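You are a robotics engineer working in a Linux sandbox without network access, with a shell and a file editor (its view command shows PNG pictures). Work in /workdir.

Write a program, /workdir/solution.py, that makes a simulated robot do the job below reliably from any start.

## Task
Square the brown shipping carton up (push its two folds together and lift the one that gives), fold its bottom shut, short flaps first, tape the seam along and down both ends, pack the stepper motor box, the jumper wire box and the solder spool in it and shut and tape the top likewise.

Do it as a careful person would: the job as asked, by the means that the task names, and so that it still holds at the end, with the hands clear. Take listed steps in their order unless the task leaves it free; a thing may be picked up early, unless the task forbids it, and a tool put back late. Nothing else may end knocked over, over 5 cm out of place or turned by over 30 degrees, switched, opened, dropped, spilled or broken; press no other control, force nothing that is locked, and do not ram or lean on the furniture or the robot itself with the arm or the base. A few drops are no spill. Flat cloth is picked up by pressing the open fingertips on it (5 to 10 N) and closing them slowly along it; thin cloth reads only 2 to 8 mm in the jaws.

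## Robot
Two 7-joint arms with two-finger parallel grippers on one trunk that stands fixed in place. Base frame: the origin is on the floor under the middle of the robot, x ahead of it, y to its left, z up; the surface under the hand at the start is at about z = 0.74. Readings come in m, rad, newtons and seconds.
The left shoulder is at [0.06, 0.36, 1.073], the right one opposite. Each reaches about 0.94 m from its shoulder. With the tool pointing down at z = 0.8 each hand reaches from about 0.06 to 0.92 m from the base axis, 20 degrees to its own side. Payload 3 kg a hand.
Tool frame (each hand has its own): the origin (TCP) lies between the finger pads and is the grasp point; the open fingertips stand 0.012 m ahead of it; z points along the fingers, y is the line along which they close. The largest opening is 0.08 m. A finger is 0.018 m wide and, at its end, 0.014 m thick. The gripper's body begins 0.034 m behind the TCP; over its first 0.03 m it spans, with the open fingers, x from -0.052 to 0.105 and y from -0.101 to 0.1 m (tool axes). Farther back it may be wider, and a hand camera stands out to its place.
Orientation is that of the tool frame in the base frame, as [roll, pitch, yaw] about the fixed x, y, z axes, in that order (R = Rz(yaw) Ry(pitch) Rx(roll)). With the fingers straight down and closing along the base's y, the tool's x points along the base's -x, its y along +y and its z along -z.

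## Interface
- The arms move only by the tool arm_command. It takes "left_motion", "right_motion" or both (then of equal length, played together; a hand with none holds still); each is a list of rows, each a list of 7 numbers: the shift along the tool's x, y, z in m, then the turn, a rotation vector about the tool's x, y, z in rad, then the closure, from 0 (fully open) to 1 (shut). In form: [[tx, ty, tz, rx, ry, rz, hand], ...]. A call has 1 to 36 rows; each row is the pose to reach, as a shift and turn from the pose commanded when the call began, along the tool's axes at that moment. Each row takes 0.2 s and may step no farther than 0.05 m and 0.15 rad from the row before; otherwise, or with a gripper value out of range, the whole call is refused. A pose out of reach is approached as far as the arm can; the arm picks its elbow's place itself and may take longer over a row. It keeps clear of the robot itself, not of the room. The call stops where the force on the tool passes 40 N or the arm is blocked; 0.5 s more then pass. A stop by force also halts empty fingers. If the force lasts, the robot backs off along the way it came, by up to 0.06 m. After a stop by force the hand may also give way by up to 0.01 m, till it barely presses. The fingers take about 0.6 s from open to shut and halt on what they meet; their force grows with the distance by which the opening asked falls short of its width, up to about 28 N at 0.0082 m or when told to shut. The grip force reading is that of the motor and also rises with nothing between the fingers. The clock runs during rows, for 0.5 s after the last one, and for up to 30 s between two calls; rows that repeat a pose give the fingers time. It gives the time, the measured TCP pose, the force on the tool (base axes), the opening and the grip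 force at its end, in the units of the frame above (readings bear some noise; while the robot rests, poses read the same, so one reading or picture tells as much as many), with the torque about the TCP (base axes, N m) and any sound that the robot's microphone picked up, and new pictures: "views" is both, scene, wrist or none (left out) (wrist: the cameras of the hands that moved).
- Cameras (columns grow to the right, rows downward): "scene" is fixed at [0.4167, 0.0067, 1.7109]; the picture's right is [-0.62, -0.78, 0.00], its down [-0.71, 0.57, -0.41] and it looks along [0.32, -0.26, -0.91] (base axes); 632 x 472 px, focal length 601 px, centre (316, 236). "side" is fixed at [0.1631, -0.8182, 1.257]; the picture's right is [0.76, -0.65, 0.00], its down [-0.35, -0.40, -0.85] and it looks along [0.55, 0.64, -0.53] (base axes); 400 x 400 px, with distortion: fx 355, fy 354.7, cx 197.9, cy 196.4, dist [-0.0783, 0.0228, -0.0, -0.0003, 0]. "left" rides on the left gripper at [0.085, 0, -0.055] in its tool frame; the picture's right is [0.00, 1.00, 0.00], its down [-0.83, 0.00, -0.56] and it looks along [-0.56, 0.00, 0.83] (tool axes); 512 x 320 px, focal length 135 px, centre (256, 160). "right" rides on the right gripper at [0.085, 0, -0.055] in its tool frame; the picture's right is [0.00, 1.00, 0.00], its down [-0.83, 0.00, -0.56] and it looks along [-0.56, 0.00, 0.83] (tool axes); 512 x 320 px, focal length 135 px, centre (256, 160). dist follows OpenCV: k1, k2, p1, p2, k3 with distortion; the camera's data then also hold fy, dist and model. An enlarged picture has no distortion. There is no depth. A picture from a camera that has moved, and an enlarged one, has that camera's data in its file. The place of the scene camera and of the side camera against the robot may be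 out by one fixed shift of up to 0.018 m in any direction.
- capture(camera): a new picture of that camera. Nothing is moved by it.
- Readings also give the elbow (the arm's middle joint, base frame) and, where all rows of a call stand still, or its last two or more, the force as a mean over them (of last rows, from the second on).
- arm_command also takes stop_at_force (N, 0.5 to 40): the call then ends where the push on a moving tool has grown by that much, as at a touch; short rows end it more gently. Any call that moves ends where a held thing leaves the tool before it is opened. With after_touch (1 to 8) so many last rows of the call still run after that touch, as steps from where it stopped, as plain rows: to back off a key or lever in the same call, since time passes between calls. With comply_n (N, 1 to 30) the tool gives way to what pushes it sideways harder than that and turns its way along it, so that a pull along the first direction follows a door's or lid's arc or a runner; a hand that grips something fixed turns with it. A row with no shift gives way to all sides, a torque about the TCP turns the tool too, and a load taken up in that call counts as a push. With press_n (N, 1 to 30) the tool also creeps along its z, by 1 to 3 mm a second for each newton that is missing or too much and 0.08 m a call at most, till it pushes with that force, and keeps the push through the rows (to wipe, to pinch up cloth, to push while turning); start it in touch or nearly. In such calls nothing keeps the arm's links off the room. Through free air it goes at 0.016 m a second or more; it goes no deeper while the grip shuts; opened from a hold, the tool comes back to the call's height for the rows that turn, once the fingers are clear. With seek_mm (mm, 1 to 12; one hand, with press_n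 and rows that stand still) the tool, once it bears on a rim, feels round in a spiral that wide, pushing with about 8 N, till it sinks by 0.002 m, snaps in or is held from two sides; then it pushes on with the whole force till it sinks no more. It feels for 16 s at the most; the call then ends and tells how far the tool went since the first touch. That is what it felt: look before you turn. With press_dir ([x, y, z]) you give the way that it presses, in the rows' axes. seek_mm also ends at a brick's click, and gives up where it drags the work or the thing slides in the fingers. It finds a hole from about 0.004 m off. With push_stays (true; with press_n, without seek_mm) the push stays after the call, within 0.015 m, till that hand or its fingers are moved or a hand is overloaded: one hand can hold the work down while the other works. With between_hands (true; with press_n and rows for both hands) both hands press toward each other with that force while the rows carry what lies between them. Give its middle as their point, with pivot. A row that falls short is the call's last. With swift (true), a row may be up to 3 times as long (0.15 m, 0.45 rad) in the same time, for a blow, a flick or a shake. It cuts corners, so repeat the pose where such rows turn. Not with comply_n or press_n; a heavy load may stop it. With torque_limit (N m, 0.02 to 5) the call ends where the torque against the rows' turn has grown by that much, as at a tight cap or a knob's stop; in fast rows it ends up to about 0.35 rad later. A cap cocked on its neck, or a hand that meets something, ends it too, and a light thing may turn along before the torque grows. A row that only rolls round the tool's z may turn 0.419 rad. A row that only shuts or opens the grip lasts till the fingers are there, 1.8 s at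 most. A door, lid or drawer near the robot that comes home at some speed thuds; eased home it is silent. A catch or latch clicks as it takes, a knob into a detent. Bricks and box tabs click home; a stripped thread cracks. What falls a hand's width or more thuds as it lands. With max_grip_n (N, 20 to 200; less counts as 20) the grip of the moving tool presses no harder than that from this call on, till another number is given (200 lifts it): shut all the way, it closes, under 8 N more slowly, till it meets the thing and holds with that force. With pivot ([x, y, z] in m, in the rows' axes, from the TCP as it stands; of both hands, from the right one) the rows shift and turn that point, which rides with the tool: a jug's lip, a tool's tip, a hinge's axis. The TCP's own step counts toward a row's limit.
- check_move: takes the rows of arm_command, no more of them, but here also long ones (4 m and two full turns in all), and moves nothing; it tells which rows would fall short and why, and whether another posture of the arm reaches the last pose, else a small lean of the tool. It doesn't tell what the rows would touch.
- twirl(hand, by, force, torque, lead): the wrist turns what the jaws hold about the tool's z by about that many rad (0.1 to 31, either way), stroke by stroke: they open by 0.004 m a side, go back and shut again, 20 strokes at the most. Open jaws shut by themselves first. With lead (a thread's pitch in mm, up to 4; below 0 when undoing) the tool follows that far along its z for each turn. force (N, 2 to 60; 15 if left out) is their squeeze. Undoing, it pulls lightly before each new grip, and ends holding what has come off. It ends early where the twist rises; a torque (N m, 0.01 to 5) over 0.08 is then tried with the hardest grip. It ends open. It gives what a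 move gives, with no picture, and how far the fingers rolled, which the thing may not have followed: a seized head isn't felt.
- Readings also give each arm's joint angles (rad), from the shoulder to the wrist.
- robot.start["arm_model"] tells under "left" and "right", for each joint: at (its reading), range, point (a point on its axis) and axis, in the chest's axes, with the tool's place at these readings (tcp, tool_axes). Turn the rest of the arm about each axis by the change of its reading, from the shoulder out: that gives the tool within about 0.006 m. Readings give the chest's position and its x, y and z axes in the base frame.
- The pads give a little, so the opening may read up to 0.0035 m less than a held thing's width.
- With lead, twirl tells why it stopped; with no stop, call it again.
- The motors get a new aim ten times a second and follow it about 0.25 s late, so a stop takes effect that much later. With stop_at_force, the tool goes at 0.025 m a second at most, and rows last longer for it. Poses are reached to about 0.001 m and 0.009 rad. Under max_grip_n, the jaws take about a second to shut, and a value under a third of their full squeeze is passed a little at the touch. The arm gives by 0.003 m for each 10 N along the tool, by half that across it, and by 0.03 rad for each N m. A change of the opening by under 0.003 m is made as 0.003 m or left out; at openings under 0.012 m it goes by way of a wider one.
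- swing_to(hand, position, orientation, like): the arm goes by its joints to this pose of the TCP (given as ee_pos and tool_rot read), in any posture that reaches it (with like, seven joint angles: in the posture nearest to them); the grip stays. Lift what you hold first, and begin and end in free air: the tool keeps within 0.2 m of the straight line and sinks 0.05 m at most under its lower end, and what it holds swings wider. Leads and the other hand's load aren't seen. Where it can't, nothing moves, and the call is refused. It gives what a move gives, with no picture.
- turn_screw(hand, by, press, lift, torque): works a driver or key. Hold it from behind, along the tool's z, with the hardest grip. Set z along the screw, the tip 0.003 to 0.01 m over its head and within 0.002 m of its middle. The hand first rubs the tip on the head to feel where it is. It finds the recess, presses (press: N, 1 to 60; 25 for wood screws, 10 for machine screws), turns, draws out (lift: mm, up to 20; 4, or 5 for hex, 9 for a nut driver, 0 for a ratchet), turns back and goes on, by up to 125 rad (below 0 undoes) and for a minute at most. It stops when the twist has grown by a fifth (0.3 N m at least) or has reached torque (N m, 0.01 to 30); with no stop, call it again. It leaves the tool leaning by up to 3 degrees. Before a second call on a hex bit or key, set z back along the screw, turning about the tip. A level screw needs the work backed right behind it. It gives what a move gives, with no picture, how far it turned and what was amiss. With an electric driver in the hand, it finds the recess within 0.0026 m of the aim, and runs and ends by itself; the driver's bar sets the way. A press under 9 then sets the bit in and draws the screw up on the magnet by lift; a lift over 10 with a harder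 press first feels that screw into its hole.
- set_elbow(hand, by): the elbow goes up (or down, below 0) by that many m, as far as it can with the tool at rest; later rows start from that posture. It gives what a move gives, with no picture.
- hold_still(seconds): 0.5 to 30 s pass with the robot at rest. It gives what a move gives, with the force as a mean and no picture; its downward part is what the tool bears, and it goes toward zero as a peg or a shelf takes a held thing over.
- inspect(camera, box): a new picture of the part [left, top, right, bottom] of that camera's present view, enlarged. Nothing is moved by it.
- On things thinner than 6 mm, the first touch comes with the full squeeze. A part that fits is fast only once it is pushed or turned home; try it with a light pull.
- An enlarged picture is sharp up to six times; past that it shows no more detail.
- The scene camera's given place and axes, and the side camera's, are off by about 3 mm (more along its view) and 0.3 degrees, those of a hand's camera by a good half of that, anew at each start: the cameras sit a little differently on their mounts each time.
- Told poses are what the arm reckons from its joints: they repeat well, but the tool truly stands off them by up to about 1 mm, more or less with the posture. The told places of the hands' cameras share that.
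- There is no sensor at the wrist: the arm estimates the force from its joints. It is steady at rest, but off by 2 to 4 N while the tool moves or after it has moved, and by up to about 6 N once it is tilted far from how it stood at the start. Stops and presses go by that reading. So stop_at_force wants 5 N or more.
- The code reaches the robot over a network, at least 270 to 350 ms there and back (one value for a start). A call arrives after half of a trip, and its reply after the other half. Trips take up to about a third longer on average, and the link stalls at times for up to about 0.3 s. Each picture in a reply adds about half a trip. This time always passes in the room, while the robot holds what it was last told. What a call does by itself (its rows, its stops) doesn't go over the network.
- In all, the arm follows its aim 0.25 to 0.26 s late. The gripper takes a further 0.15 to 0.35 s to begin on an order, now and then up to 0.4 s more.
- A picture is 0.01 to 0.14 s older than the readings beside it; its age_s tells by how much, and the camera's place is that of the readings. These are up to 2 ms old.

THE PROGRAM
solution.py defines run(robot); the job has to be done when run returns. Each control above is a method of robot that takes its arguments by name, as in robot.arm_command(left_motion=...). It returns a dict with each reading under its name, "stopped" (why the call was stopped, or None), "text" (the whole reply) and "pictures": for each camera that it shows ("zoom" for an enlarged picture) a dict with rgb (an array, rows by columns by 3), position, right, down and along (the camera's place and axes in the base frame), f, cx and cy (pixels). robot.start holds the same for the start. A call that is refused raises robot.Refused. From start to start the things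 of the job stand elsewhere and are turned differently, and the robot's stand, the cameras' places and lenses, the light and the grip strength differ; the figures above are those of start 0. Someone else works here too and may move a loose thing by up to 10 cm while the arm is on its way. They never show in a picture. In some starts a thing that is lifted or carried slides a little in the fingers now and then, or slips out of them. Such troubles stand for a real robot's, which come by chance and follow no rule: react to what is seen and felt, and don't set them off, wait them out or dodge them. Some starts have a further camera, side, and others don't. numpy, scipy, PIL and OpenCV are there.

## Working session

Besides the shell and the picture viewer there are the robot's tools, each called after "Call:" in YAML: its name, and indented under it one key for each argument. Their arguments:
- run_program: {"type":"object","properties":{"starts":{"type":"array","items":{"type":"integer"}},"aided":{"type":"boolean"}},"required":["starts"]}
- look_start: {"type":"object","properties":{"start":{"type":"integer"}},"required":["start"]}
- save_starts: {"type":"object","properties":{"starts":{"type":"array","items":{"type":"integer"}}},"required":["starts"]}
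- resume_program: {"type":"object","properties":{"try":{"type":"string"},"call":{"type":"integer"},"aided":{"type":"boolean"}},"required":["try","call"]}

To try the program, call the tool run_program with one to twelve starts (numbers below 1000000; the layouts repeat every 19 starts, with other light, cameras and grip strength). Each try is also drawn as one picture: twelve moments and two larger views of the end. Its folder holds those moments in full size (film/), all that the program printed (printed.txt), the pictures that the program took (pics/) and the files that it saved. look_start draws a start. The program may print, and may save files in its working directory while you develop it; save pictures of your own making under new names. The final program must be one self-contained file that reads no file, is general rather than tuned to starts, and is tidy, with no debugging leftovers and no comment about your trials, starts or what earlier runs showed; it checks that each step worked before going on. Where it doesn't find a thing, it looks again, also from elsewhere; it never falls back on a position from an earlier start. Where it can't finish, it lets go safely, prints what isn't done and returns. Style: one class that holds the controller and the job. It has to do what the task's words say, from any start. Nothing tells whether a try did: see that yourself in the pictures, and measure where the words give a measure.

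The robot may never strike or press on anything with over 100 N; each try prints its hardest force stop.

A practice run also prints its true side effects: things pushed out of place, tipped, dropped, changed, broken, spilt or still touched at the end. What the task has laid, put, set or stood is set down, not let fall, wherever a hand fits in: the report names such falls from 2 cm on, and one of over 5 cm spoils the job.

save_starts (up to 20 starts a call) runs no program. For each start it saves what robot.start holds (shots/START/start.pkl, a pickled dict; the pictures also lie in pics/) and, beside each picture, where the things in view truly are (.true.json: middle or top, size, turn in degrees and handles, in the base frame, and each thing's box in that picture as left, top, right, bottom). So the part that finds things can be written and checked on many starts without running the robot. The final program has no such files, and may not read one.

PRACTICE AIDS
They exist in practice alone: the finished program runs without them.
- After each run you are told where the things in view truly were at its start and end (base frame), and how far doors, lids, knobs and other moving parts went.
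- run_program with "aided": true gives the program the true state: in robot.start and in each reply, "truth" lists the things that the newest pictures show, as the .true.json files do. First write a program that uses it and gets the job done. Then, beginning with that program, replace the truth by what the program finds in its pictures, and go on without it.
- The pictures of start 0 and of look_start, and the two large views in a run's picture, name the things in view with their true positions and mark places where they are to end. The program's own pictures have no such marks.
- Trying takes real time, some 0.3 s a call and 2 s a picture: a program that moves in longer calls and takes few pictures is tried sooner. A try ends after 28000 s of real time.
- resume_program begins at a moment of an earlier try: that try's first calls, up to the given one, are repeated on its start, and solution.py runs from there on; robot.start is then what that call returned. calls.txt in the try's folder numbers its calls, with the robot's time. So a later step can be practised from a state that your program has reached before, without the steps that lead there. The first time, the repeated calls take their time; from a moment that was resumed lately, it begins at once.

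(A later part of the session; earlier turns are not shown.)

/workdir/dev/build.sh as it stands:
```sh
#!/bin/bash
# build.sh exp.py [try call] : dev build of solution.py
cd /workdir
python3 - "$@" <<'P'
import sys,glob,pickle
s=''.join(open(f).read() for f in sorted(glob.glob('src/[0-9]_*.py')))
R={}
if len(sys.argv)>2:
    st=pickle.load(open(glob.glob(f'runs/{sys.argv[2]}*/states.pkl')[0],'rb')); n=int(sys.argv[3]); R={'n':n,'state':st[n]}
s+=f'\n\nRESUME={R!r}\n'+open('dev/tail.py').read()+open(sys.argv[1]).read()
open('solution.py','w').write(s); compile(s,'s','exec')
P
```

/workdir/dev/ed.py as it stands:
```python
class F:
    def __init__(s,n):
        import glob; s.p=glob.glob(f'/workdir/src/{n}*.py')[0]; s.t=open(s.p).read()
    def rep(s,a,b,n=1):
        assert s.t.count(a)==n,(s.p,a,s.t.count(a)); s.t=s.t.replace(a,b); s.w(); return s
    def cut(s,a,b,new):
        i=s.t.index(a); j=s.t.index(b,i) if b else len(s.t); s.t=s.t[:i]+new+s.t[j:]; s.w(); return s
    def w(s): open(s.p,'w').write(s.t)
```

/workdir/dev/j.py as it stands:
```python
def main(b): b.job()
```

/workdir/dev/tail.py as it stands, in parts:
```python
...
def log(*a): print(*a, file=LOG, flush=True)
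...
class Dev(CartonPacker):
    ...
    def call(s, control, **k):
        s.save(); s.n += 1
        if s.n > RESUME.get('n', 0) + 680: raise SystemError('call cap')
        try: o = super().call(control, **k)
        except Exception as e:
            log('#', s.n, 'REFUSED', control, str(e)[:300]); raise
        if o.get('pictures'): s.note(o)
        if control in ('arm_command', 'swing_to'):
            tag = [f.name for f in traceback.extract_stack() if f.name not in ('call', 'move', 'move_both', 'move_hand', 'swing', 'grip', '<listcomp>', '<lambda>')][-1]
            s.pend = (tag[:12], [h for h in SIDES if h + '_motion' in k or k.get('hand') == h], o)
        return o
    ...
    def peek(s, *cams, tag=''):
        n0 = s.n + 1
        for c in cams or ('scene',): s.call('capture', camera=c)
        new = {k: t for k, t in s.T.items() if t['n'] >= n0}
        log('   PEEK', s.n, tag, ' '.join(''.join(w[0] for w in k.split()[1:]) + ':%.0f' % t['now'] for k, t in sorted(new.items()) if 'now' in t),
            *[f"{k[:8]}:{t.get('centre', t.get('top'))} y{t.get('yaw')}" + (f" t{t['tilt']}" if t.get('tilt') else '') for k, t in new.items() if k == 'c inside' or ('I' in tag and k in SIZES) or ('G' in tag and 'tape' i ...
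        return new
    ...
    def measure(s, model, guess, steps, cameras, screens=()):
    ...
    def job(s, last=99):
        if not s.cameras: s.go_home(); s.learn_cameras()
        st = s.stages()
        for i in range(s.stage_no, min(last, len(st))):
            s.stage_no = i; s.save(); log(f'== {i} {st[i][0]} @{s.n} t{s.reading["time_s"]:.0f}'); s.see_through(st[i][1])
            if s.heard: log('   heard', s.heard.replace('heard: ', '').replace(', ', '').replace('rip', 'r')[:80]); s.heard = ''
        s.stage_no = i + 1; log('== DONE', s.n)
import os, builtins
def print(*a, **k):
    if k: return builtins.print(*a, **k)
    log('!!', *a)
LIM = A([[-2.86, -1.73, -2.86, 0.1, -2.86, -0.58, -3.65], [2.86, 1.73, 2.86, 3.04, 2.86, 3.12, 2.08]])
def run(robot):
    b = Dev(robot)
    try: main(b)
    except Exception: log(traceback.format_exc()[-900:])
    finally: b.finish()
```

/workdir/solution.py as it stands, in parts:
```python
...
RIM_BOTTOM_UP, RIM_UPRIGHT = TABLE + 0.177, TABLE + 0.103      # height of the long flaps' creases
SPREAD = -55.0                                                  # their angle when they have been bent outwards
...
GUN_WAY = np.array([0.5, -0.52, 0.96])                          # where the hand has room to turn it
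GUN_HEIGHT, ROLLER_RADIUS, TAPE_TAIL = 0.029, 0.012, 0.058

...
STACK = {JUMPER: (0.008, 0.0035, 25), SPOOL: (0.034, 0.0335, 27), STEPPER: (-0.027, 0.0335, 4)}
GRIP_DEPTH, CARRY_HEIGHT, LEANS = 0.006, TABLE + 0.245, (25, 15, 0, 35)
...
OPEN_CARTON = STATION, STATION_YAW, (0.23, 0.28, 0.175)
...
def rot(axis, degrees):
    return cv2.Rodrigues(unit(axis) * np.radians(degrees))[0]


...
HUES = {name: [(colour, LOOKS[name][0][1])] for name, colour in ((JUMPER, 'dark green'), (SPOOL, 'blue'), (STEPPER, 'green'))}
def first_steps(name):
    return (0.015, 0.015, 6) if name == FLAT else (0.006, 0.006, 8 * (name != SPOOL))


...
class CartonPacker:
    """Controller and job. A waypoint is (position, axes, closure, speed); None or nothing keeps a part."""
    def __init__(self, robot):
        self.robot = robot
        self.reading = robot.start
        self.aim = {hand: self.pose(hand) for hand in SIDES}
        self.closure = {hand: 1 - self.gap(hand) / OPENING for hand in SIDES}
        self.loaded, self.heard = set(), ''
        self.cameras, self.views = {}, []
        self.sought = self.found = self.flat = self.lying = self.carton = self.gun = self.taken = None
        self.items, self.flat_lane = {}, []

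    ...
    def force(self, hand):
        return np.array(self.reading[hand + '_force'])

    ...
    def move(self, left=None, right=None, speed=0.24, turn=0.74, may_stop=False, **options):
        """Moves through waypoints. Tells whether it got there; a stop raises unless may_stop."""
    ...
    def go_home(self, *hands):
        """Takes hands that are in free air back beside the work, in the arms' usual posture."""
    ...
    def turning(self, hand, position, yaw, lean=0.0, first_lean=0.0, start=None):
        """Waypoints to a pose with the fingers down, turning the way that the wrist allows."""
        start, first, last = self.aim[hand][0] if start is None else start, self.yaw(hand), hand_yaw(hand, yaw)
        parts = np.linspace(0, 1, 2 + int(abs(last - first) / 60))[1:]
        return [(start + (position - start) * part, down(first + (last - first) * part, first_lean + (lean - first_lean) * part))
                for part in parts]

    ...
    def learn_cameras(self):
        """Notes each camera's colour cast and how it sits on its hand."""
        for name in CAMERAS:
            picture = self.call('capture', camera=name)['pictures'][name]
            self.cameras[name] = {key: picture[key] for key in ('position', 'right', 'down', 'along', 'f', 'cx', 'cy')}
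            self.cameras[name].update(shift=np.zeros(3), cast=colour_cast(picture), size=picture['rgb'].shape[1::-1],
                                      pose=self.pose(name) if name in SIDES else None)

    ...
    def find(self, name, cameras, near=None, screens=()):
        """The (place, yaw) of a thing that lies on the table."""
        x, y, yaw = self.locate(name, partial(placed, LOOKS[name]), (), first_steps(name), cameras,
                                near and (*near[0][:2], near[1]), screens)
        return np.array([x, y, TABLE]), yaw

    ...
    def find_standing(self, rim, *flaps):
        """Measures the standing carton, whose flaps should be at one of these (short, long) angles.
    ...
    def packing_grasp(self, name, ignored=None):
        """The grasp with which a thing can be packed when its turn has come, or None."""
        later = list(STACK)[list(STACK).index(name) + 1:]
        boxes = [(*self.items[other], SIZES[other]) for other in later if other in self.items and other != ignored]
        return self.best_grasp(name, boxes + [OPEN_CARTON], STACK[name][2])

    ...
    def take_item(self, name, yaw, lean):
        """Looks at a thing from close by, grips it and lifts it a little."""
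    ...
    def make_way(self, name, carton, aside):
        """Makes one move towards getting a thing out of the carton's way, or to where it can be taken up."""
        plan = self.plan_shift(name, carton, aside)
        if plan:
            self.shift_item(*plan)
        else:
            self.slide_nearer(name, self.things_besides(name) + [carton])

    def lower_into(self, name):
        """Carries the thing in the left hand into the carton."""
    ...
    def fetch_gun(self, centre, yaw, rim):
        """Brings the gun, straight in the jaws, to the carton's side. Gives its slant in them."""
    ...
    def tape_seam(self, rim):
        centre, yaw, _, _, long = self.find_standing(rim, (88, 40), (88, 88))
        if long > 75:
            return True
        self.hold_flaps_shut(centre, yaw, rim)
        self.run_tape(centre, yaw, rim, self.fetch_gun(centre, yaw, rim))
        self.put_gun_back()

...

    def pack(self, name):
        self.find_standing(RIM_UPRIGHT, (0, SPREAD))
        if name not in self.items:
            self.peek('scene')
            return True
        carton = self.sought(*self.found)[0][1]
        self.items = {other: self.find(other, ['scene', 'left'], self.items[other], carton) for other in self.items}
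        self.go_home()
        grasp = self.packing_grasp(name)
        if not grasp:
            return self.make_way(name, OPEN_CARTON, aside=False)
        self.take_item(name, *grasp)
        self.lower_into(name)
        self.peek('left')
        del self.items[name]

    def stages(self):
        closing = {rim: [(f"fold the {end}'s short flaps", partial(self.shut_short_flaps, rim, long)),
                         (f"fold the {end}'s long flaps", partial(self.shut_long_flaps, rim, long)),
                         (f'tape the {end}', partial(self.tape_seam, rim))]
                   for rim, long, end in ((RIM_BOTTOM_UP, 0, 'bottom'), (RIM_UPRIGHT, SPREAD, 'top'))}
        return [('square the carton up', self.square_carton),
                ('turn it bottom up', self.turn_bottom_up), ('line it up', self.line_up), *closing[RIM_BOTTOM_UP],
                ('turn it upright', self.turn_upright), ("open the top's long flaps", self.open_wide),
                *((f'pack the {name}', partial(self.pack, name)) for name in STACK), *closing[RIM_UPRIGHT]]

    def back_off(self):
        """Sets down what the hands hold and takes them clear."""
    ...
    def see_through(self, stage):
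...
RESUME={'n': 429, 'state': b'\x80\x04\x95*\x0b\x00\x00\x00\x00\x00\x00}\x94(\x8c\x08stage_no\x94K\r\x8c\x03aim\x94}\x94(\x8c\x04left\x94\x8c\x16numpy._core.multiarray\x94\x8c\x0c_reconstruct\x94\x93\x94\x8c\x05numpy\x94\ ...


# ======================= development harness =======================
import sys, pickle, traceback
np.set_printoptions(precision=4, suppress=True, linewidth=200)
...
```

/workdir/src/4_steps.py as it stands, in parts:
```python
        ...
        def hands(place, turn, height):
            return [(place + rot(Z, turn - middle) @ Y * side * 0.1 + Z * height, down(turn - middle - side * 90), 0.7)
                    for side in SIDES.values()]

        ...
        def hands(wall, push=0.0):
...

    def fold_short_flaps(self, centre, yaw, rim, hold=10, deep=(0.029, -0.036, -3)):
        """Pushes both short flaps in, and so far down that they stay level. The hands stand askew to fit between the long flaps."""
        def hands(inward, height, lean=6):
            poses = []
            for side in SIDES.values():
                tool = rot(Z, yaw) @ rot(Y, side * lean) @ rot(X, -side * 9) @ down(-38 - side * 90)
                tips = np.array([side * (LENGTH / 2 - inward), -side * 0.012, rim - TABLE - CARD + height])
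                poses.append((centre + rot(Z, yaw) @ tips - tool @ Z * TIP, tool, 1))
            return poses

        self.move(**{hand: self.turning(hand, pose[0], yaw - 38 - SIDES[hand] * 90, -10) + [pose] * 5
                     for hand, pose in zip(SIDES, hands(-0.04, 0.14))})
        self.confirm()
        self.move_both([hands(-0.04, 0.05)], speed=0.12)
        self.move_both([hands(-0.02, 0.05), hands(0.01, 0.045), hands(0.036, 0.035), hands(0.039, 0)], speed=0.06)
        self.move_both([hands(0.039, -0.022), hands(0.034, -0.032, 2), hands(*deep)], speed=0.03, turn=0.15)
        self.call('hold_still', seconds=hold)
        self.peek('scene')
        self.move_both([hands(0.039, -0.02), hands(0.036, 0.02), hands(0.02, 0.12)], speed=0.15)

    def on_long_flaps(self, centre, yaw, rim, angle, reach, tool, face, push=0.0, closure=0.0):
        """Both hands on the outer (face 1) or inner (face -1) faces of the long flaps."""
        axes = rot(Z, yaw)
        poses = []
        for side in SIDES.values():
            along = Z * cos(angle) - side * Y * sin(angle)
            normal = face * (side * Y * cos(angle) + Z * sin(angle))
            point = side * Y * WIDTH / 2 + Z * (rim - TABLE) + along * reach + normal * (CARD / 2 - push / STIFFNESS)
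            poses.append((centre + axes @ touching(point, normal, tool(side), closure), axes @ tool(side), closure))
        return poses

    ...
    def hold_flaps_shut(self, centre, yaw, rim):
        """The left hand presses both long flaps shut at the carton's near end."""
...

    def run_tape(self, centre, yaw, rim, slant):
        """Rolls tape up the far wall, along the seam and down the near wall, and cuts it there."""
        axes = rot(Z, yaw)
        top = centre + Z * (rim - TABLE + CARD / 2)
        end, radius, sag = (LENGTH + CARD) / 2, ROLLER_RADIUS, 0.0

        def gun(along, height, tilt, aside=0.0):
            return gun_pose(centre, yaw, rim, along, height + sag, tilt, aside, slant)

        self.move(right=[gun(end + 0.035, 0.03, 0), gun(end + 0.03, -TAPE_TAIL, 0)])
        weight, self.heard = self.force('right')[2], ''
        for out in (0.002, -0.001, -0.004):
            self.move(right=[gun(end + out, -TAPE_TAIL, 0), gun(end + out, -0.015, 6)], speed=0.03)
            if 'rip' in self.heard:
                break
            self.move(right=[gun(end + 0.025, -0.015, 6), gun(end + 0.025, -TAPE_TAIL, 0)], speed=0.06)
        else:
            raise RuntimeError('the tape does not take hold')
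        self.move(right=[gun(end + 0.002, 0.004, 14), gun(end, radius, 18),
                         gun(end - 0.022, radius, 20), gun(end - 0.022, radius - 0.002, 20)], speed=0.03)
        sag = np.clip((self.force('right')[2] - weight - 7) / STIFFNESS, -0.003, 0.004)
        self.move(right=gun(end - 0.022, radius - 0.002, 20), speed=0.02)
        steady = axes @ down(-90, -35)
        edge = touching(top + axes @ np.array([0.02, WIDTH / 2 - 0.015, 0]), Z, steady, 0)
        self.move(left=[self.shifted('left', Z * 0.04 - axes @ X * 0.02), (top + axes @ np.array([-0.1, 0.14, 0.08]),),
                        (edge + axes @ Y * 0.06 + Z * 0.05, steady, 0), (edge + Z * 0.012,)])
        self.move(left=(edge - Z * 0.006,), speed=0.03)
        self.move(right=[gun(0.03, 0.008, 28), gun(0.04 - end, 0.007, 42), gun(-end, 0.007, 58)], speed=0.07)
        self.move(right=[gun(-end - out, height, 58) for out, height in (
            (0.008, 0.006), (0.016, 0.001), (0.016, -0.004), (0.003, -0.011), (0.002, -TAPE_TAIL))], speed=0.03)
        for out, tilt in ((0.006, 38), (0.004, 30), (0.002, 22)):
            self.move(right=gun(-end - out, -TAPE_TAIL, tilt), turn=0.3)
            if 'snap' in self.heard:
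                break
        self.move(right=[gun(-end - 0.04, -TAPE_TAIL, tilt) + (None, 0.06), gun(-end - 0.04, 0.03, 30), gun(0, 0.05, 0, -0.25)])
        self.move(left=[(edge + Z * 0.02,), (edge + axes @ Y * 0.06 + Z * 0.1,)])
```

View /workdir/tmp/a.png

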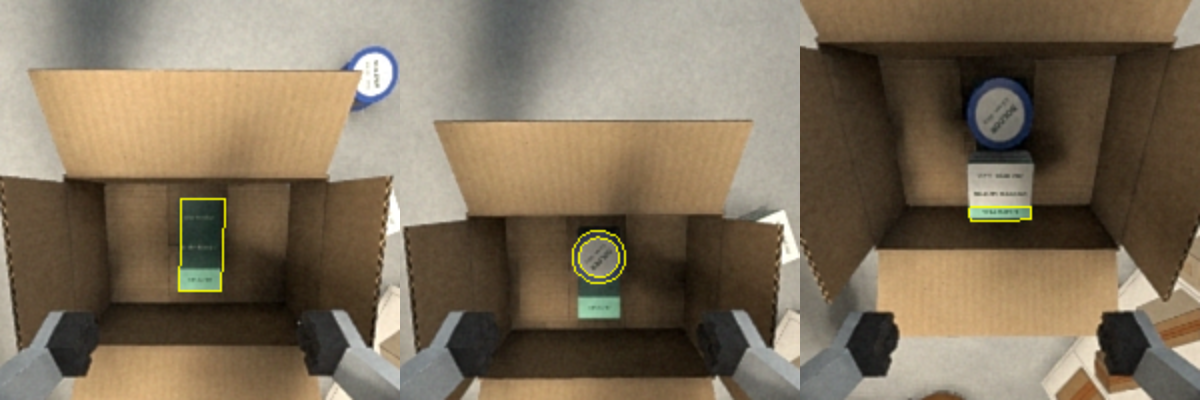

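```bash
cd /workdir; grep -n "scene" runs/051_start1/calls.txt | sed -n '/ 3[0-9][0-9]/p' | head -30 | cut -c1-120; sed -n 245,296p runs/051_start1/log.txt | cut -c1-150; ls runs/051_start1/pics | grep png | tail -50 | tr '\n' ' '
```

```text
#304 t519 carry |l e[0,0,1] F[0,-1,-1] gap46.9
#305 t522 carry |l e[0,0,1] F[1,-1,0] gap46.9
#306 t524 set_down |l e[0,0,0] F[2,0,0] gap46.9 stopped in row 8 (left hand): the force on the tool changed by as much as was asked; the commanded pos
#307 t526 release |l e[0,0,0] F[2,0,0]
#308 t529 set_down |l e[0,-1,0] F[3,-1,1]
   PEEK 309  bbf:90 btf:-56 bw:90 fbf:90 ftf:-56 lbf:90 ltf:0 lw:90 rbf:90 rtf:-0 rw:90 c inside:[0.581, -0.04, 0.748] y22.0
#310 t531 go_home |l e[0,0,-1] F[2,0,1]
#311 t533 go_home |l e[1,0,0] F[3,1,-1]
   m314 loca slr q91 (0.583,-0.040,22,-0,0,-56) d0 standing err(2,-0,0.1) T btf:-56 bw:90 ftf:-56
   PEEK 315  btf:-56 bw:90 fbf:90 ftf:-56 lbf:90 ltf:0 lw:90 rtf:-0 c inside:[0.581, -0.04, 0.748] y22.0
== 9 pack the solder spool @315 t533
   m318 loca slr q91 (0.583,-0.040,22,-1,1,-57) d0 standing err(2,-0,-0.2) T btf:-56 bw:90 ftf:-56
   m320 loca sl q67 (0.681,0.200,-300) d1 solder s err(-0,1,0.0)
   m322 loca sl q75 (0.741,0.068,-313) d0 stepper  err(2,-1,2.2)
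#323 t542 take_item |l e[0,-1,0] F[2,2,0]
   m324 take l q87 (0.679,0.199,-300) d2 solder s err(-2,-0,0.0)
#325 t545 take_item |l e[0,0,-1] F[2,0,-1]
#326 t548 seize |l e[0,0,-1] F[2,0,-1] gap52.2
#327 t549 carry |l e[1,0,-1] F[2,0,-3] gap52.2
#328 t552 carry |l e[1,0,0] F[3,0,0] gap52.2
#329 t555 carry |l e[0,-1,0] F[2,1,-1] gap52.2
#330 t558 set_down |l e[0,0,0] F[3,0,1] gap52.2 stopped in row 8 (left hand): the force on the tool changed by as much as was asked; the commanded pos
#331 t559 release |l e[0,0,0] F[3,0,1]
#332 t561 set_down |l e[0,1,-1] F[2,1,0]
   PEEK 333  bbf:90 btf:-56 bw:90 fbf:90 ftf:-56 lbf:90 ltf:0 lw:90 rbf:90 rtf:-0 rw:90 c inside:[0.581, -0.04, 0.748] y22.0
#334 t563 go_home |l e[0,0,-1] F[1,1,-1]
#335 t566 go_home |l e[0,1,-1] F[2,-2,-1]
   m338 loca slr q90 (0.583,-0.040,22,-0,0,-57) d0 standing err(2,-0,-0.2) T btf:-56 bw:90 ftf:-56
   PEEK 339  btf:-56 bw:90 fbf:90 ftf:-56 lbf:90 ltf:0 lw:90 rtf:-0 c inside:[0.581, -0.04, 0.748] y22.0
== 10 pack the stepper motor box @339 t566
   m342 loca slr q90 (0.583,-0.040,22,-0,0,-56) d0 standing err(2,-0,-0.1) T btf:-56 bw:90 ftf:-56
   m344 loca sl q75 (0.741,0.068,-313) d0 stepper  err(2,-1,2.2)
#345 t576 take_item |l e[1,0,-1] F[1,-3,-1]
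   m346 take l q90 (0.740,0.071,-314) d3 stepper  err(1,2,0.7)
#347 t578 take_item |l e[0,0,-1] F[2,-3,0]
#348 t581 seize |l e[0,0,0] F[2,-4,0] gap55.4
#349 t582 carry |l e[1,0,0] F[3,-1,-3] gap55.4
#350 t586 carry |l e[0,-1,0] F[4,-1,-5] gap55.4
#351 t588 carry |l e[0,-1,0] F[2,-2,-2] gap55.4
#352 t591 set_down |l e[0,0,0] F[2,0,-1] gap55.4 stopped in row 8 (left hand): the force on the tool changed by as much as was asked; the commanded po
#353 t592 release |l e[0,0,0] F[2,0,0]
#354 t594 set_down |l e[-1,0,0] F[1,-1,-1]
   PEEK 355  bbf:90 btf:-56 bw:90 fbf:90 ftf:-56 lbf:90 ltf:0 lw:90 rbf:90 rtf:-0 rw:90 c inside:[0.581, -0.04, 0.748] y22.0
#356 t597 go_home |l e[0,0,0] F[4,-1,0]
#357 t599 go_home |l e[0,-1,0] F[3,-2,-3]
   m360 loca slr q88 (0.583,-0.040,22,-1,0,-57) d0 standing err(2,-0,-0.2) T btf:-56 bw:90 ftf:-56
   PEEK 361  btf:-56 bw:90 fbf:90 ftf:-56 lbf:90 ltf:0 lw:90 rtf:-0 c inside:[0.581, -0.04, 0.748] y22.0
== 11 fold the top's short flaps @361 t599
   m364 loca slr q88 (0.583,-0.040,22,-1,0,-57) d0 standing err(2,-0,-0.3) T btf:-56 bw:90 ftf:-56
#365 t612 fold_short_f |l e[0,0,0] F[3,-2,-2] gap0.0 |r e[0,0,0] F[0,-1,0] gap0.0
   m368 conf slr q89 (0.582,-0.042,22,-1,0,-57) d2 standing err(1,-2,-0.3) T btf:-56 bw:90 ftf:-56
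#369 t616 fold_short_f |l e[0,-1,0] F[2,-3,-3] gap0.0 |r e[0,1,1] F[0,0,0] gap0.0
397_left.png 401_zoom.png 402_zoom.png 403_zoom.png 404_scene.png 405_zoom.png 406_zoom.png 407_zoom.png 409_zoom.png 410_zoom.png 411_zoom.png 419_zoom.png 421_zoom.png 422_zoom.png 423_zoom.png 424_zoom.png 425_zoom.png 427_zoom.png 428_zoom.png 429_zoom.png 437_zoom.png 438_zoom.png 439_zoom.png 441_zoom.png 442_zoom.png 443_zoom.png 452_zoom.png 453_zoom.png 454_zoom.png 456_zoom.png 457_zoom.png 458_zoom.png 467_zoom.png 468_zoom.png 469_zoom.png 471_zoom.png 472_zoom.png 473_zoom.png 481_zoom.png 482_zoom.png 483_zoom.png 485_zoom.png 486_zoom.png 487_zoom.png 496_zoom.png 497_zoom.png 498_zoom.png 500_zoom.png 501_zoom.png 502_zoom.png 
```

```bash
cd /workdir; cat > tmp/e.py <<'E'
exec(open('dev/ed.py').read())
F('0').rep("GUN_HEIGHT, ROLLER_RADIUS, TAPE_TAIL = 0.029, 0.012, 0.058", "GUN_HEIGHT, ROLLER_RADIUS = 0.029, 0.012\nFAR_TAIL, NEAR_TAIL = 0.047, 0.039                              # the roller's ways on the end walls, which stop short of their middles")
f=F('4')
f.rep("def fold_short_flaps(self, centre, yaw, rim, hold=10, deep=(0.029, -0.036, -3)):","def fold_short_flaps(self, centre, yaw, rim):")
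f.rep("hands(*deep)]","hands(0.029, -0.036, -3)]")
f.rep("seconds=hold)\n        self.peek('scene')","seconds=5)")
f.cut("    def run_tape","        axes = rot(Z, yaw)\n        top",'''    def run_tape(self, centre, yaw, rim, slant):
        """Rolls tape up the far wall, along the seam and down the near wall, and cuts it there.

        Tells whether it was heard to run all the way in one piece.
        """
''')
f.cut("        self.move(right=[gun(end + 0.035, 0.03, 0)","        sag = np.clip",'''        def roll(*poses, speed=0.03):
            self.heard = ''
            self.move(right=[gun(*pose) for pose in poses], speed=speed)
            return self.heard

        self.move(right=[gun(end + 0.035, 0.03, 0), gun(end + 0.03, -FAR_TAIL, 0)])
        weight = self.force('right')[2]
        for out in (0.002, -0.001, -0.004):
            if 'rip' in roll((end + out, -FAR_TAIL, 0), (end + out, -0.03, 3)):
                break
            roll((end + 0.025, -0.03, 3), (end + 0.025, -FAR_TAIL, 0), speed=0.06)
        else:
            raise RuntimeError('the tape does not take hold')
        sounds = [roll((end + out, -0.015, 6), (end + 0.002, 0.004, 14), (end, radius, 18),
                       (end - 0.022, radius, 20), (end - 0.022, radius - 0.002, 20))]
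''')
f.cut("        self.move(right=[gun(0.03, 0.008, 28)",None,'''        sounds.append(roll((0.03, 0.008, 28), (0.04 - end, 0.007, 42), (-end, 0.007, 58), speed=0.07))
        sounds.append(roll(*((-end - out, height, 58) for out, height in (
            (0.008, 0.006), (0.016, 0.001), (0.016, -0.004), (0.003, -0.011), (0.002, -0.028)))))
        roll((-end - 0.002, -NEAR_TAIL, 58))
        for out, tilt in ((0.006, 38), (0.004, 30), (0.002, 22)):
            self.heard = ''
            self.move(right=gun(-end - out, -NEAR_TAIL, tilt), turn=0.3)
            if 'snap' in self.heard:
                break
        self.move(right=[gun(-end - 0.04, -NEAR_TAIL, tilt) + (None, 0.06), gun(-end - 0.04, 0.03, 30), gun(0, 0.05, 0, -0.25)])
        self.move(left=[(edge + Z * 0.02,), (edge + axes @ Y * 0.06 + Z * 0.1,)])
        return all('rip' in sound and 'snap' not in sound for sound in sounds)
''')
F('2').rep("self.sought = self.found = self.flat = self.lying = self.carton = self.gun = self.taken = None\n        self.items, self.flat_lane = {}, []",
 "self.sought = self.found = self.flat = self.lying = self.carton = self.gun = self.taken = self.brought = self.taped = None\n        self.items, self.flat_lane = {}, []")
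f=F('5')
f.t+='''
    def lies_inside(self, name):
        """Looks down into the carton and tells whether the thing is in its place there."""
        across, floor, lean = STACK[name]
        centre, yaw = self.carton
        place = centre + rot(Z, yaw) @ Y * across
        self.move(left=self.turning('left', np.r_[place[:2], CARRY_HEIGHT], yaw - 90, lean))
        guesses = [(*place[:2], yaw + turn) for turn in range(0, 360, 90)]
        return self.measure(partial(placed, HUES[name], height=floor), guesses, first_steps(name), ['left'])[1] > 0.45
'''; f.w()
f=F('6')
f.rep("        if long > 75:\n            return True\n        self.hold_flaps_shut(centre, yaw, rim)\n        self.run_tape(centre, yaw, rim, self.fetch_gun(centre, yaw, rim))\n",
"        if long > 75 and self.taped == rim:\n            return True\n        self.hold_flaps_shut(centre, yaw, rim)\n        if self.run_tape(centre, yaw, rim, self.fetch_gun(centre, yaw, rim)):\n            self.taped = rim\n")
f.cut("    def pack(self","    def stages",'''    def pack(self, name):
        self.find_standing(RIM_UPRIGHT, (0, SPREAD))
        if self.brought != name:
            carton = self.sought(*self.found)[0][1]
            self.items = {other: self.find(other, ['scene', 'left'], self.items[other], carton) for other in self.items}
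            self.go_home()
            grasp = self.packing_grasp(name)
            if not grasp:
                return self.make_way(name, OPEN_CARTON, aside=False)
            self.take_item(name, *grasp)
            self.brought = name
            self.lower_into(name)
        self.brought = None
        if self.lies_inside(name):
            del self.items[name]
            return True

''')
f.t+='''
    def do_job(self):
        stages = self.stages()
        try:
            self.go_home()
            self.learn_cameras()
            while stages:
                self.see_through(stages[0][1])
                del stages[0]
            self.go_home()
        except (RuntimeError, LookupError, self.robot.Refused) as trouble:
            with suppress(RuntimeError, self.robot.Refused):
                self.back_off()
            print(f'Stopped, since {trouble}. Not done:', '; '.join(name for name, _ in stages) or 'taking the hands home')
'''; f.w()
open('src/7_run.txt','w').write('''

def run(robot):
    CartonPacker(robot).do_job()
''')
E
python3 tmp/e.py
cat > dev/final.sh <<'E'
#!/bin/bash
cd /workdir; cat src/[0-9]_*.py src/7_run.txt > solution.py; python3 -m py_compile solution.py; wc solution.py
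E
chmod +x dev/final.sh
python3 - <<'P'
s=open('/workdir/dev/tail.py').read()
s=s.replace("""            if s.heard: log('   heard', s.heard.replace('heard: ', '').replace(', ', '').replace('rip', 'r')[:80]); s.heard = ''\n""","")
s=s.replace("    except Exception: log(traceback.format_exc()[-900:])","    except Exception:\n        log(traceback.format_exc()[-500:]); b.peek('scene', 'left', 'right', tag='IG')")
s=s.replace("        s.stage_no = i + 1; log('== DONE', s.n)","        s.stage_no = i + 1; s.go_home(); log('== DONE', s.n)")
s=s.replace("if s.n > RESUME.get('n', 0) + 680: raise SystemError('call cap')","if s.n == RESUME.get('n', 0) + 760: raise SystemError('call cap')")
open('/workdir/dev/tail.py','w').write(s)
P
sed -n '/def run_tape/,$p' src/4_steps.py | head -30; dev/build.sh dev/j.py 052_start1 429
```

```text
    def run_tape(self, centre, yaw, rim, slant):
        """Rolls tape up the far wall, along the seam and down the near wall, and cuts it there.

        Tells whether it was heard to run all the way in one piece.
        """
        axes = rot(Z, yaw)
        top = centre + Z * (rim - TABLE + CARD / 2)
        end, radius, sag = (LENGTH + CARD) / 2, ROLLER_RADIUS, 0.0

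        def gun(along, height, tilt, aside=0.0):
            return gun_pose(centre, yaw, rim, along, height + sag, tilt, aside, slant)

        def roll(*poses, speed=0.03):
            self.heard = ''
            self.move(right=[gun(*pose) for pose in poses], speed=speed)
            return self.heard

        self.move(right=[gun(end + 0.035, 0.03, 0), gun(end + 0.03, -FAR_TAIL, 0)])
        weight = self.force('right')[2]
        for out in (0.002, -0.001, -0.004):
            if 'rip' in roll((end + out, -FAR_TAIL, 0), (end + out, -0.03, 3)):
                break
            roll((end + 0.025, -0.03, 3), (end + 0.025, -FAR_TAIL, 0), speed=0.06)
        else:
            raise RuntimeError('the tape does not take hold')
        sounds = [roll((end + out, -0.015, 6), (end + 0.002, 0.004, 14), (end, radius, 18),
                       (end - 0.022, radius, 20), (end - 0.022, radius - 0.002, 20))]
        sag = np.clip((self.force('right')[2] - weight - 7) / STIFFNESS, -0.003, 0.004)
        self.move(right=gun(end - 0.022, radius - 0.002, 20), speed=0.02)
        steady = axes @ down(-90, -35)
```

Call:
resume_program:
  try: "052_start1"
  call: 429
  aided: true

```text
start 1: the program ran to its end; ended at 811 s after 39 calls; force stops 0; side effects: none; picture: runs/056_start1/film.png
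truly, at the start (base frame, m): stepper motor box middle [0.751, -0.094, 0.764], turned 139.0 degrees; brown shipping carton inside top [0.529, -0.103, 0.818], turned 160.0 degrees; jumper wire box middle [0.696, 0.024, 0.755], turned 73.0 degrees; solder spool middle [0.505, 0.133, 0.755], turned -120.0 degrees; brown shipping carton left top flap middle [0.518, -0.237, 0.748], turned to 0.0 degrees (shut 90.0, open 0.0); brown shipping carton front top flap middle [0.484, -0.229, 0.742], turned to 0.0 degrees (shut 90.0, open 0.0); brown shipping carton left wall middle [0.547, -0.157, 0.748], turned to 2.0 degrees (shut 90.0, open 0.0); brown shipping carton back top flap middle [0.343, -0.178, 0.751], turned to 0.0 degrees (shut 90.0, open 0.0); brown shipping carton back bottom flap middle [0.402, -0.011, 0.751], turned to 0.0 degrees (shut 90.0, open 0.0); brown shipping carton front bottom flap middle [0.543, -0.061, 0.742], turned to 0.0 degrees (shut 90.0, open 0.0); brown shipping carton right top flap middle [0.311, -0.163, 0.744], turned to -0.0 degrees (shut 90.0, open 0.0); brown shipping carton left bottom flap middle [0.575, -0.077, 0.748], turned to 0.0 degrees (shut 90.0, open 0.0); brown shipping carton back wall middle [0.372, -0.095, 0.751], turned to 178.0 degrees (shut 90.0, open 0.0); red tape gun middle [0.636, -0.584, 0.769], turned 12.0 degrees; purple resistor block middle [0.612, 0.468, 0.765], turned -90.0 degrees; brown shipping carton right bottom flap middle [0.368, -0.003, 0.744], turned to -0.0 degrees (shut 90.0, open 0.0)
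truly, at the end (base frame, m): brown shipping carton middle [0.551, 0.03, 0.792], turned 23.0 degrees; brown shipping carton left top flap middle [0.514, -0.069, 0.835], turned to 96.5 degrees (shut 90.0, open 0.0); brown shipping carton front top flap middle [0.566, -0.005, 0.843], turned to 90.7 degrees (shut 90.0, open 0.0); brown shipping carton back top flap middle [0.597, -0.076, 0.843], turned to 90.7 degrees (shut 90.0, open 0.0); brown shipping carton left wall middle [0.479, -0.084, 0.792], turned to 89.8 degrees (shut 90.0, open 0.0); brown shipping carton back wall middle [0.612, -0.111, 0.792], turned to 90.2 degrees (shut 90.0, open 0.0); brown shipping carton right top flap middle [0.65, -0.011, 0.833], turned to 99.1 degrees (shut 90.0, open 0.0); purple resistor block middle [0.612, 0.468, 0.765], turned -90.0 degrees; brown shipping carton front bottom flap middle [0.566, -0.005, 0.742], turned to 90.0 degrees (shut 90.0, open 0.0); transistor block middle [0.612, 0.52, 0.766], turned -90.0 degrees; blue resistor block middle [0.682, 0.468, 0.765], turned -90.0 degrees; red tape gun middle [0.637, -0.584, 0.769], turned 13.0 degrees
truly, parts that move: brown shipping carton left top flap turns from 90 (shut) to 0 (open) degrees: 0 at the start, 0 to 96.5 on the way, 96.5 at the end; brown shipping carton front top flap turns from 90 (shut) to 0 (open) degrees: 0 at the start, 0 to 90.7 on the way, 90.7 at the end; brown shipping carton left wall turns from 90 (shut) to 0 (open) degrees: 2 at the start, 2 to 89.8 on the way, 89.8 at the end; brown shipping carton back top flap turns from 90 (shut) to 0 (open) degrees: 0 at the start, 0 to 90.8 on the way, 90.7 at the end; brown shipping carton back bottom flap turns from 90 (shut) to 0 (open) degrees: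 0 at the start, 0 to 0 on the way, 0 at the end; brown shipping carton front bottom flap turns from 90 (shut) to 0 (open) degrees: 0 at the start, 0 to 90.1 on the way, 90 at the end; brown shipping carton right top flap turns from 90 (shut) to 0 (open) degrees: -0 at the start, -0 to 99.1 on the way, 99.1 at the end; brown shipping carton left bottom flap turns from 90 (shut) to 0 (open) degrees: 0 at the start, 0 to 0 on the way, 0 at the end
```

```bash
cd /workdir; tail -24 runs/056_start1/log.txt | cut -c1-130
```

```text
#443 t748 seize |r e[0,0,0] F[0,0,0] gap22.1
#444 t752 carry |r e[1,0,0] F[1,-1,-4] gap22.1
#445 t756 carry |r e[1,0,0] F[2,1,-4] gap22.1
#447 t759 run_tape |r e[0,1,-1] F[2,3,-3] gap22.1
#448 t762 roll |r e[1,0,1] F[9,4,-4] gap22.3 heard: rip
#449 t767 roll |r e[0,0,2] F[2,2,3] gap22.1 heard: rip, rip, rip
#450 t768 run_tape |r e[0,0,2] F[2,2,3] gap22.1
#451 t772 run_tape |l e[0,0,-1] F[1,-4,-3]
#452 t774 run_tape |l e[0,0,6] F[-2,-3,12]
#453 t779 roll |r e[0,0,2] F[2,1,4] gap22.1 heard: rip, rip, rip, rip
#454 t782 roll |r e[-3,0,-1] F[-5,-1,-2] gap22.3 heard: rip
#455 t784 roll |r e[-3,-1,-1] F[-5,-1,-2] gap22.3 heard: rip
#456 t786 run_tape |r e[-1,0,0] F[-2,1,-4] gap22.3 heard: snap
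#457 t789 run_tape |r e[0,0,-1] F[2,2,-3] gap22.1
#458 t791 run_tape |l e[-1,-1,0] F[2,-5,-4]
#459 t795 carry |r e[0,-1,0] F[0,-1,-4] gap22.1
#460 t798 carry |r e[0,0,0] F[0,-2,-3] gap22.1
#461 t800 release |r e[0,0,0] F[1,-1,-1]
#462 t802 put_gun_back |r e[0,0,0] F[0,0,-2]
#463 t803 go_home |l e[0,0,0] F[0,-5,-2] |r e[-1,0,0] F[1,-2,-1]
#464 t807 go_home |l e[0,0,1] F[2,-2,-1]
#465 t809 go_home |r e[0,0,0] F[1,-2,0]
   m468 loca slr q97 (0.583,-0.040,23,-0,92,102) d1 standing err(1,0,0.0) T btf:91 bw:90 ftf:91 ltf:96 rtf:99
== DONE 468
```

```bash
cd /workdir
dev/build.sh dev/j.py
```

```text
(no output)
```

Call:
run_program:
  starts: [0,2,3,5,6,7,8,9,10,11]
  aided: true

```text
start 0: the program ran to its end; ended at 405 s after 249 calls; force stops 0; side effects: none; picture: runs/057_start0/film.png
truly, at the start (base frame, m): stepper motor box middle [0.596, -0.104, 0.764], turned 104.0 degrees; brown shipping carton inside top [0.626, -0.296, 0.818], turned -155.0 degrees; jumper wire box middle [0.719, 0.111, 0.755], turned -30.0 degrees; solder spool middle [0.747, -0.013, 0.755], turned 143.0 degrees; brown shipping carton back wall middle [0.508, -0.399, 0.751], turned to 178.0 degrees (shut 90.0, open 0.0); brown shipping carton right wall middle [0.476, -0.414, 0.744], turned to 2.0 degrees (shut 90.0, open 0.0); brown shipping carton right bottom flap middle [0.441, -0.337, 0.744], turned to -0.0 degrees (shut 90.0, open 0.0); brown shipping carton right top flap middle [0.512, -0.491, 0.744], turned to -0.0 degrees (shut 90.0, open 0.0); brown shipping carton back bottom flap middle [0.471, -0.318, 0.751], turned to 0.0 degrees (shut 90.0, open 0.0); brown shipping carton back top flap middle [0.545, -0.48, 0.751], turned to 0.0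 degrees (shut 90.0, open 0.0); purple resistor block middle [0.662, 0.368, 0.765], turned -90.0 degrees; brown shipping carton front bottom flap middle [0.607, -0.256, 0.742], turned to 0.0 degrees (shut 90.0, open 0.0); brown shipping carton front top flap middle [0.681, -0.417, 0.742], turned to 0.0 degrees (shut 90.0, open 0.0); brown shipping carton left wall middle [0.676, -0.322, 0.748], turned to 2.0 degrees (shut 90.0, open 0.0); brown shipping carton left bottom flap middle [0.641, -0.245, 0.748], turned to 0.0 degrees (shut 90.0, open 0.0); brown shipping carton left top flap middle [0.712, -0.399, 0.748], turned to 0.0 degrees (shut 90.0, open 0.0)
truly, at the end (base frame, m): brown shipping carton middle [0.559, 0.019, 0.866], turned -157.0 degrees; stepper motor box middle [0.74, 0.069, 0.764], turned -45.0 degrees; brown shipping carton inside top [0.589, -0.052, 0.911], turned -157.0 degrees; jumper wire box middle [0.779, 0.2, 0.755], turned -90.0 degrees; solder spool middle [0.68, 0.21, 0.755], turned -88.0 degrees; brown shipping carton front bottom flap middle [0.571, -0.009, 0.94], turned to 53.3 degrees (shut 90.0, open 0.0); brown shipping carton back bottom flap middle [0.601, -0.097, 0.94], turned to 53.3 degrees (shut 90.0, open 0.0); brown shipping carton right bottom flap middle [0.518, -0.083, 0.91], turned to 94.9 degrees (shut 90.0, open 0.0); brown shipping carton back wall middle [0.612, -0.125, 0.866], turned to 92.6 degrees (shut 90.0, open 0.0); brown shipping carton left bottom flap middle [0.653, -0.023, 0.911], turned to 92.9 degrees (shut 90.0, open 0.0); brown shipping carton right wall middle [0.483, -0.097, 0.866], turned to 87.4 degrees (shut 90.0, open 0.0); brown shipping carton front top flap middle [0.559, 0.018, 0.778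], turned to 1.6 degrees (shut 90.0, open 0.0); brown shipping carton left wall middle [0.689, -0.01, 0.866], turned to 87.4 degrees (shut 90.0, open 0.0); brown shipping carton back top flap middle [0.612, -0.124, 0.778], turned to 1.8 degrees (shut 90.0, open 0.0); brown shipping carton right top flap middle [0.482, -0.097, 0.782], turned to -0.1 degrees (shut 90.0, open 0.0); red tape gun middle [0.735, -0.132, 0.769], turned -150.0 degrees
truly, parts that move: brown shipping carton back wall turns from 90 (shut) to 0 (open) degrees: 178 at the start, 48.4 to 178 on the way, 92.6 at the end; brown shipping carton right wall turns from 90 (shut) to 0 (open) degrees: 2 at the start, 2 to 131.6 on the way, 87.4 at the end; brown shipping carton right bottom flap turns from 90 (shut) to 0 (open) degrees: -0 at the start, -0 to 159.3 on the way, 94.9 at the end; brown shipping carton right top flap turns from 90 (shut) to 0 (open) degrees: -0 at the start, -0.1 to -0 on the way, -0.1 at the end; brown shipping carton back bottom flap turns from 90 (shut) to 0 (open) degrees: 0 at the start, -7 to 90.4 on the way, 53.3 at the end; brown shipping carton back top flap turns from 90 (shut) to 0 (open) degrees: 0 at the start, -0.2 to 2 on the way, 1.8 at the end; brown shipping carton front bottom flap turns from 90 (shut) to 0 (open) degrees: 0 at the start, -1.9 to 90.4 on the way, 53.3 at the end; brown shipping carton front top flap turns from 90 (shut) to 0 (open) degrees: 0 at the start, -0.5 to 1.6 on the way, 1.6 at the end

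start 2: the program ran to its end; ended at 813 s after 491 calls; force stops 0; side effects: spares carton back top is still touched; picture: runs/057_start2/film.png
truly, at the start (base frame, m): brown shipping carton middle [0.562, -0.084, 0.742], turned -93.0 degrees; stepper motor box middle [0.848, -0.01, 0.764], turned 120.0 degrees; brown shipping carton inside top [0.518, -0.081, 0.818], turned -93.0 degrees; jumper wire box middle [0.636, 0.107, 0.755], turned 81.0 degrees; solder spool middle [0.813, 0.095, 0.755], turned 72.0 degrees; brown shipping carton back wall middle [0.553, -0.233, 0.751], turned to 178.0 degrees (shut 90.0, open 0.0); brown shipping carton right wall middle [0.551, -0.269, 0.744], turned to 2.0 degrees (shut 90.0, open 0.0); brown shipping carton back top flap middle [0.642, -0.238, 0.751], turned to 0.0 degrees (shut 90.0, open 0.0); brown shipping carton back bottom flap middle [0.465, -0.228, 0.751], turned to 0.0 degrees (shut 90.0, open 0.0); brown shipping carton right bottom flap middle [0.467, -0.264, 0.744], turned to -0.0 degrees (shut 90.0, open 0.0); purple resistor block middle [0.712, 0.418, 0.765], turned -90.0 degrees; brown shipping carton front top flap middle [0.651, -0.089, 0.742], turned to 0.0 degrees (shut 90.0, open 0.0); brown shipping carton left wall middle [0.564, -0.049, 0.748], turned to 2.0 degrees (shut 90.0, open 0.0); brown shipping carton front bottom flap middle [0.473, -0.079, 0.742], turned to 0.0 degrees (shut 90.0, open 0.0); brown shipping carton left top flap middle [0.649, -0.053, 0.748], turned to 0.0 degrees (shut 90.0, open 0.0); blue resistor block middle [0.782, 0.418, 0.765], turned -90.0 degrees
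truly, at the end (base frame, m): brown shipping carton middle [0.556, 0.038, 0.792], turned 21.0 degrees; stepper motor box middle [0.597, -0.056, 0.797], turned -159.0 degrees; brown shipping carton inside top [0.584, -0.034, 0.748], turned 21.0 degrees; jumper wire box middle [0.585, -0.024, 0.758], turned 21.0 degrees; solder spool middle [0.576, -0.001, 0.788], turned -172.0 degrees; brown shipping carton left top flap middle [0.517, -0.058, 0.838], turned to 92.2 degrees (shut 90.0, open 0.0); brown shipping carton left wall middle [0.482, -0.073, 0.792], turned to 87.4 degrees (shut 90.0, open 0.0); brown shipping carton front top flap middle [0.57, 0.002, 0.844], turned to 89.0 degrees (shut 90.0, open 0.0); brown shipping carton back top flap middle [0.603, -0.068, 0.844], turned to 89.0 degrees (shut 90.0, open 0.0); brown shipping carton left bottom flap middle [0.517, -0.058, 0.746], turned to 91.0 degrees (shut 90.0, open 0.0); brown shipping carton back wall middle [0.617, -0.104, 0.792], turned to 92.6 degrees (shut 90.0, open 0.0); brown shipping carton front bottom flap middle [0.57, 0.002, 0.742], turned to 90.0 degrees (shut 90.0, open 0.0); brown shipping carton back bottom flap middle [0.603, -0.068, 0.742], turned to 90.0 degrees (shut 90.0, open 0.0); brown shipping carton right top flap middle [0.656, -0.008, 0.837], turned to 93.0 degrees (shut 90.0, open 0.0); brown shipping carton right bottom flap middle [0.656, -0.008, 0.747], turned to 91.6 degrees (shut 90.0, open 0.0); brown shipping carton right wall middle [0.691, 0.006, 0.792], turned to 87.4 degrees (shut 90.0, open 0.0)
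truly, parts that move: brown shipping carton back wall turns from 90 (shut) to 0 (open) degrees: 178 at the start, 49.1 to 178 on the way, 92.6 at the end; brown shipping carton right wall turns from 90 (shut) to 0 (open) degrees: 2 at the start, 2 to 130.9 on the way, 87.4 at the end; brown shipping carton back top flap turns from 90 (shut) to 0 (open) degrees: 0 at the start, -110.1 to 90.4 on the way, 89 at the end; brown shipping carton back bottom flap turns from 90 (shut) to 0 (open) degrees: 0 at the start, -4.3 to 90.4 on the way, 90 at the end; brown shipping carton right bottom flap turns from 90 (shut) to 0 (open) degrees: -0 at the start, -0 to 158.8 on the way, 91.6 at the end; brown shipping carton front top flap turns from 90 (shut) to 0 (open) degrees: 0 at the start, -110 to 90.4 on the way, 89 at the end; brown shipping carton left wall turns from 90 (shut) to 0 (open) degrees: 2 at the start, 2 to 130.9 on the way, 87.4 at the end; brown shipping carton front bottom flap turns from 90 (shut) to 0 (open) degrees: 0 at the start, -1.8 to 90.4 on the way, 90 at the end

start 3: the program ran to its end; ended at 755 s after 441 calls; force stops 0; side effects: none; picture: runs/057_start3/film.png
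truly, at the start (base frame, m): brown shipping carton middle [0.566, -0.166, 0.742], turned -85.0 degrees; stepper motor box middle [0.548, 0.082, 0.764], turned -117.0 degrees; brown shipping carton inside top [0.521, -0.17, 0.818], turned -85.0 degrees; jumper wire box middle [0.809, 0.116, 0.755], turned 179.0 degrees; solder spool middle [0.716, -0.063, 0.755], turned 126.0 degrees; brown shipping carton back bottom flap middle [0.489, -0.323, 0.751], turned to 0.0 degrees (shut 90.0, open 0.0); brown shipping carton right bottom flap middle [0.496, -0.358, 0.744], turned to -0.0 degrees (shut 90.0, open 0.0); brown shipping carton back wall middle [0.578, -0.316, 0.751], turned to 178.0 degrees (shut 90.0, open 0.0); brown shipping carton right wall middle [0.581, -0.351, 0.744], turned to 2.0 degrees (shut 90.0, open 0.0); purple resistor block middle [0.612, 0.368, 0.765], turned -90.0 degrees; brown shipping carton right top flap middle [0.665, -0.344, 0.744], turned to -0.0 degrees (shut 90.0, open 0.0); brown shipping carton back top flap middle [0.666, -0.309, 0.751], turned to 0.0 degrees (shut 90.0, open 0.0); blue resistor block middle [0.682, 0.368, 0.765], turned -90.0 degrees; transistor block middle [0.612, 0.42, 0.766], turned -90.0 degrees; brown shipping carton front bottom flap middle [0.477, -0.174, 0.742], turned to 0.0 degrees (shut 90.0, open 0.0); capacitor block middle [0.682, 0.42, 0.766], turned -90.0 degrees
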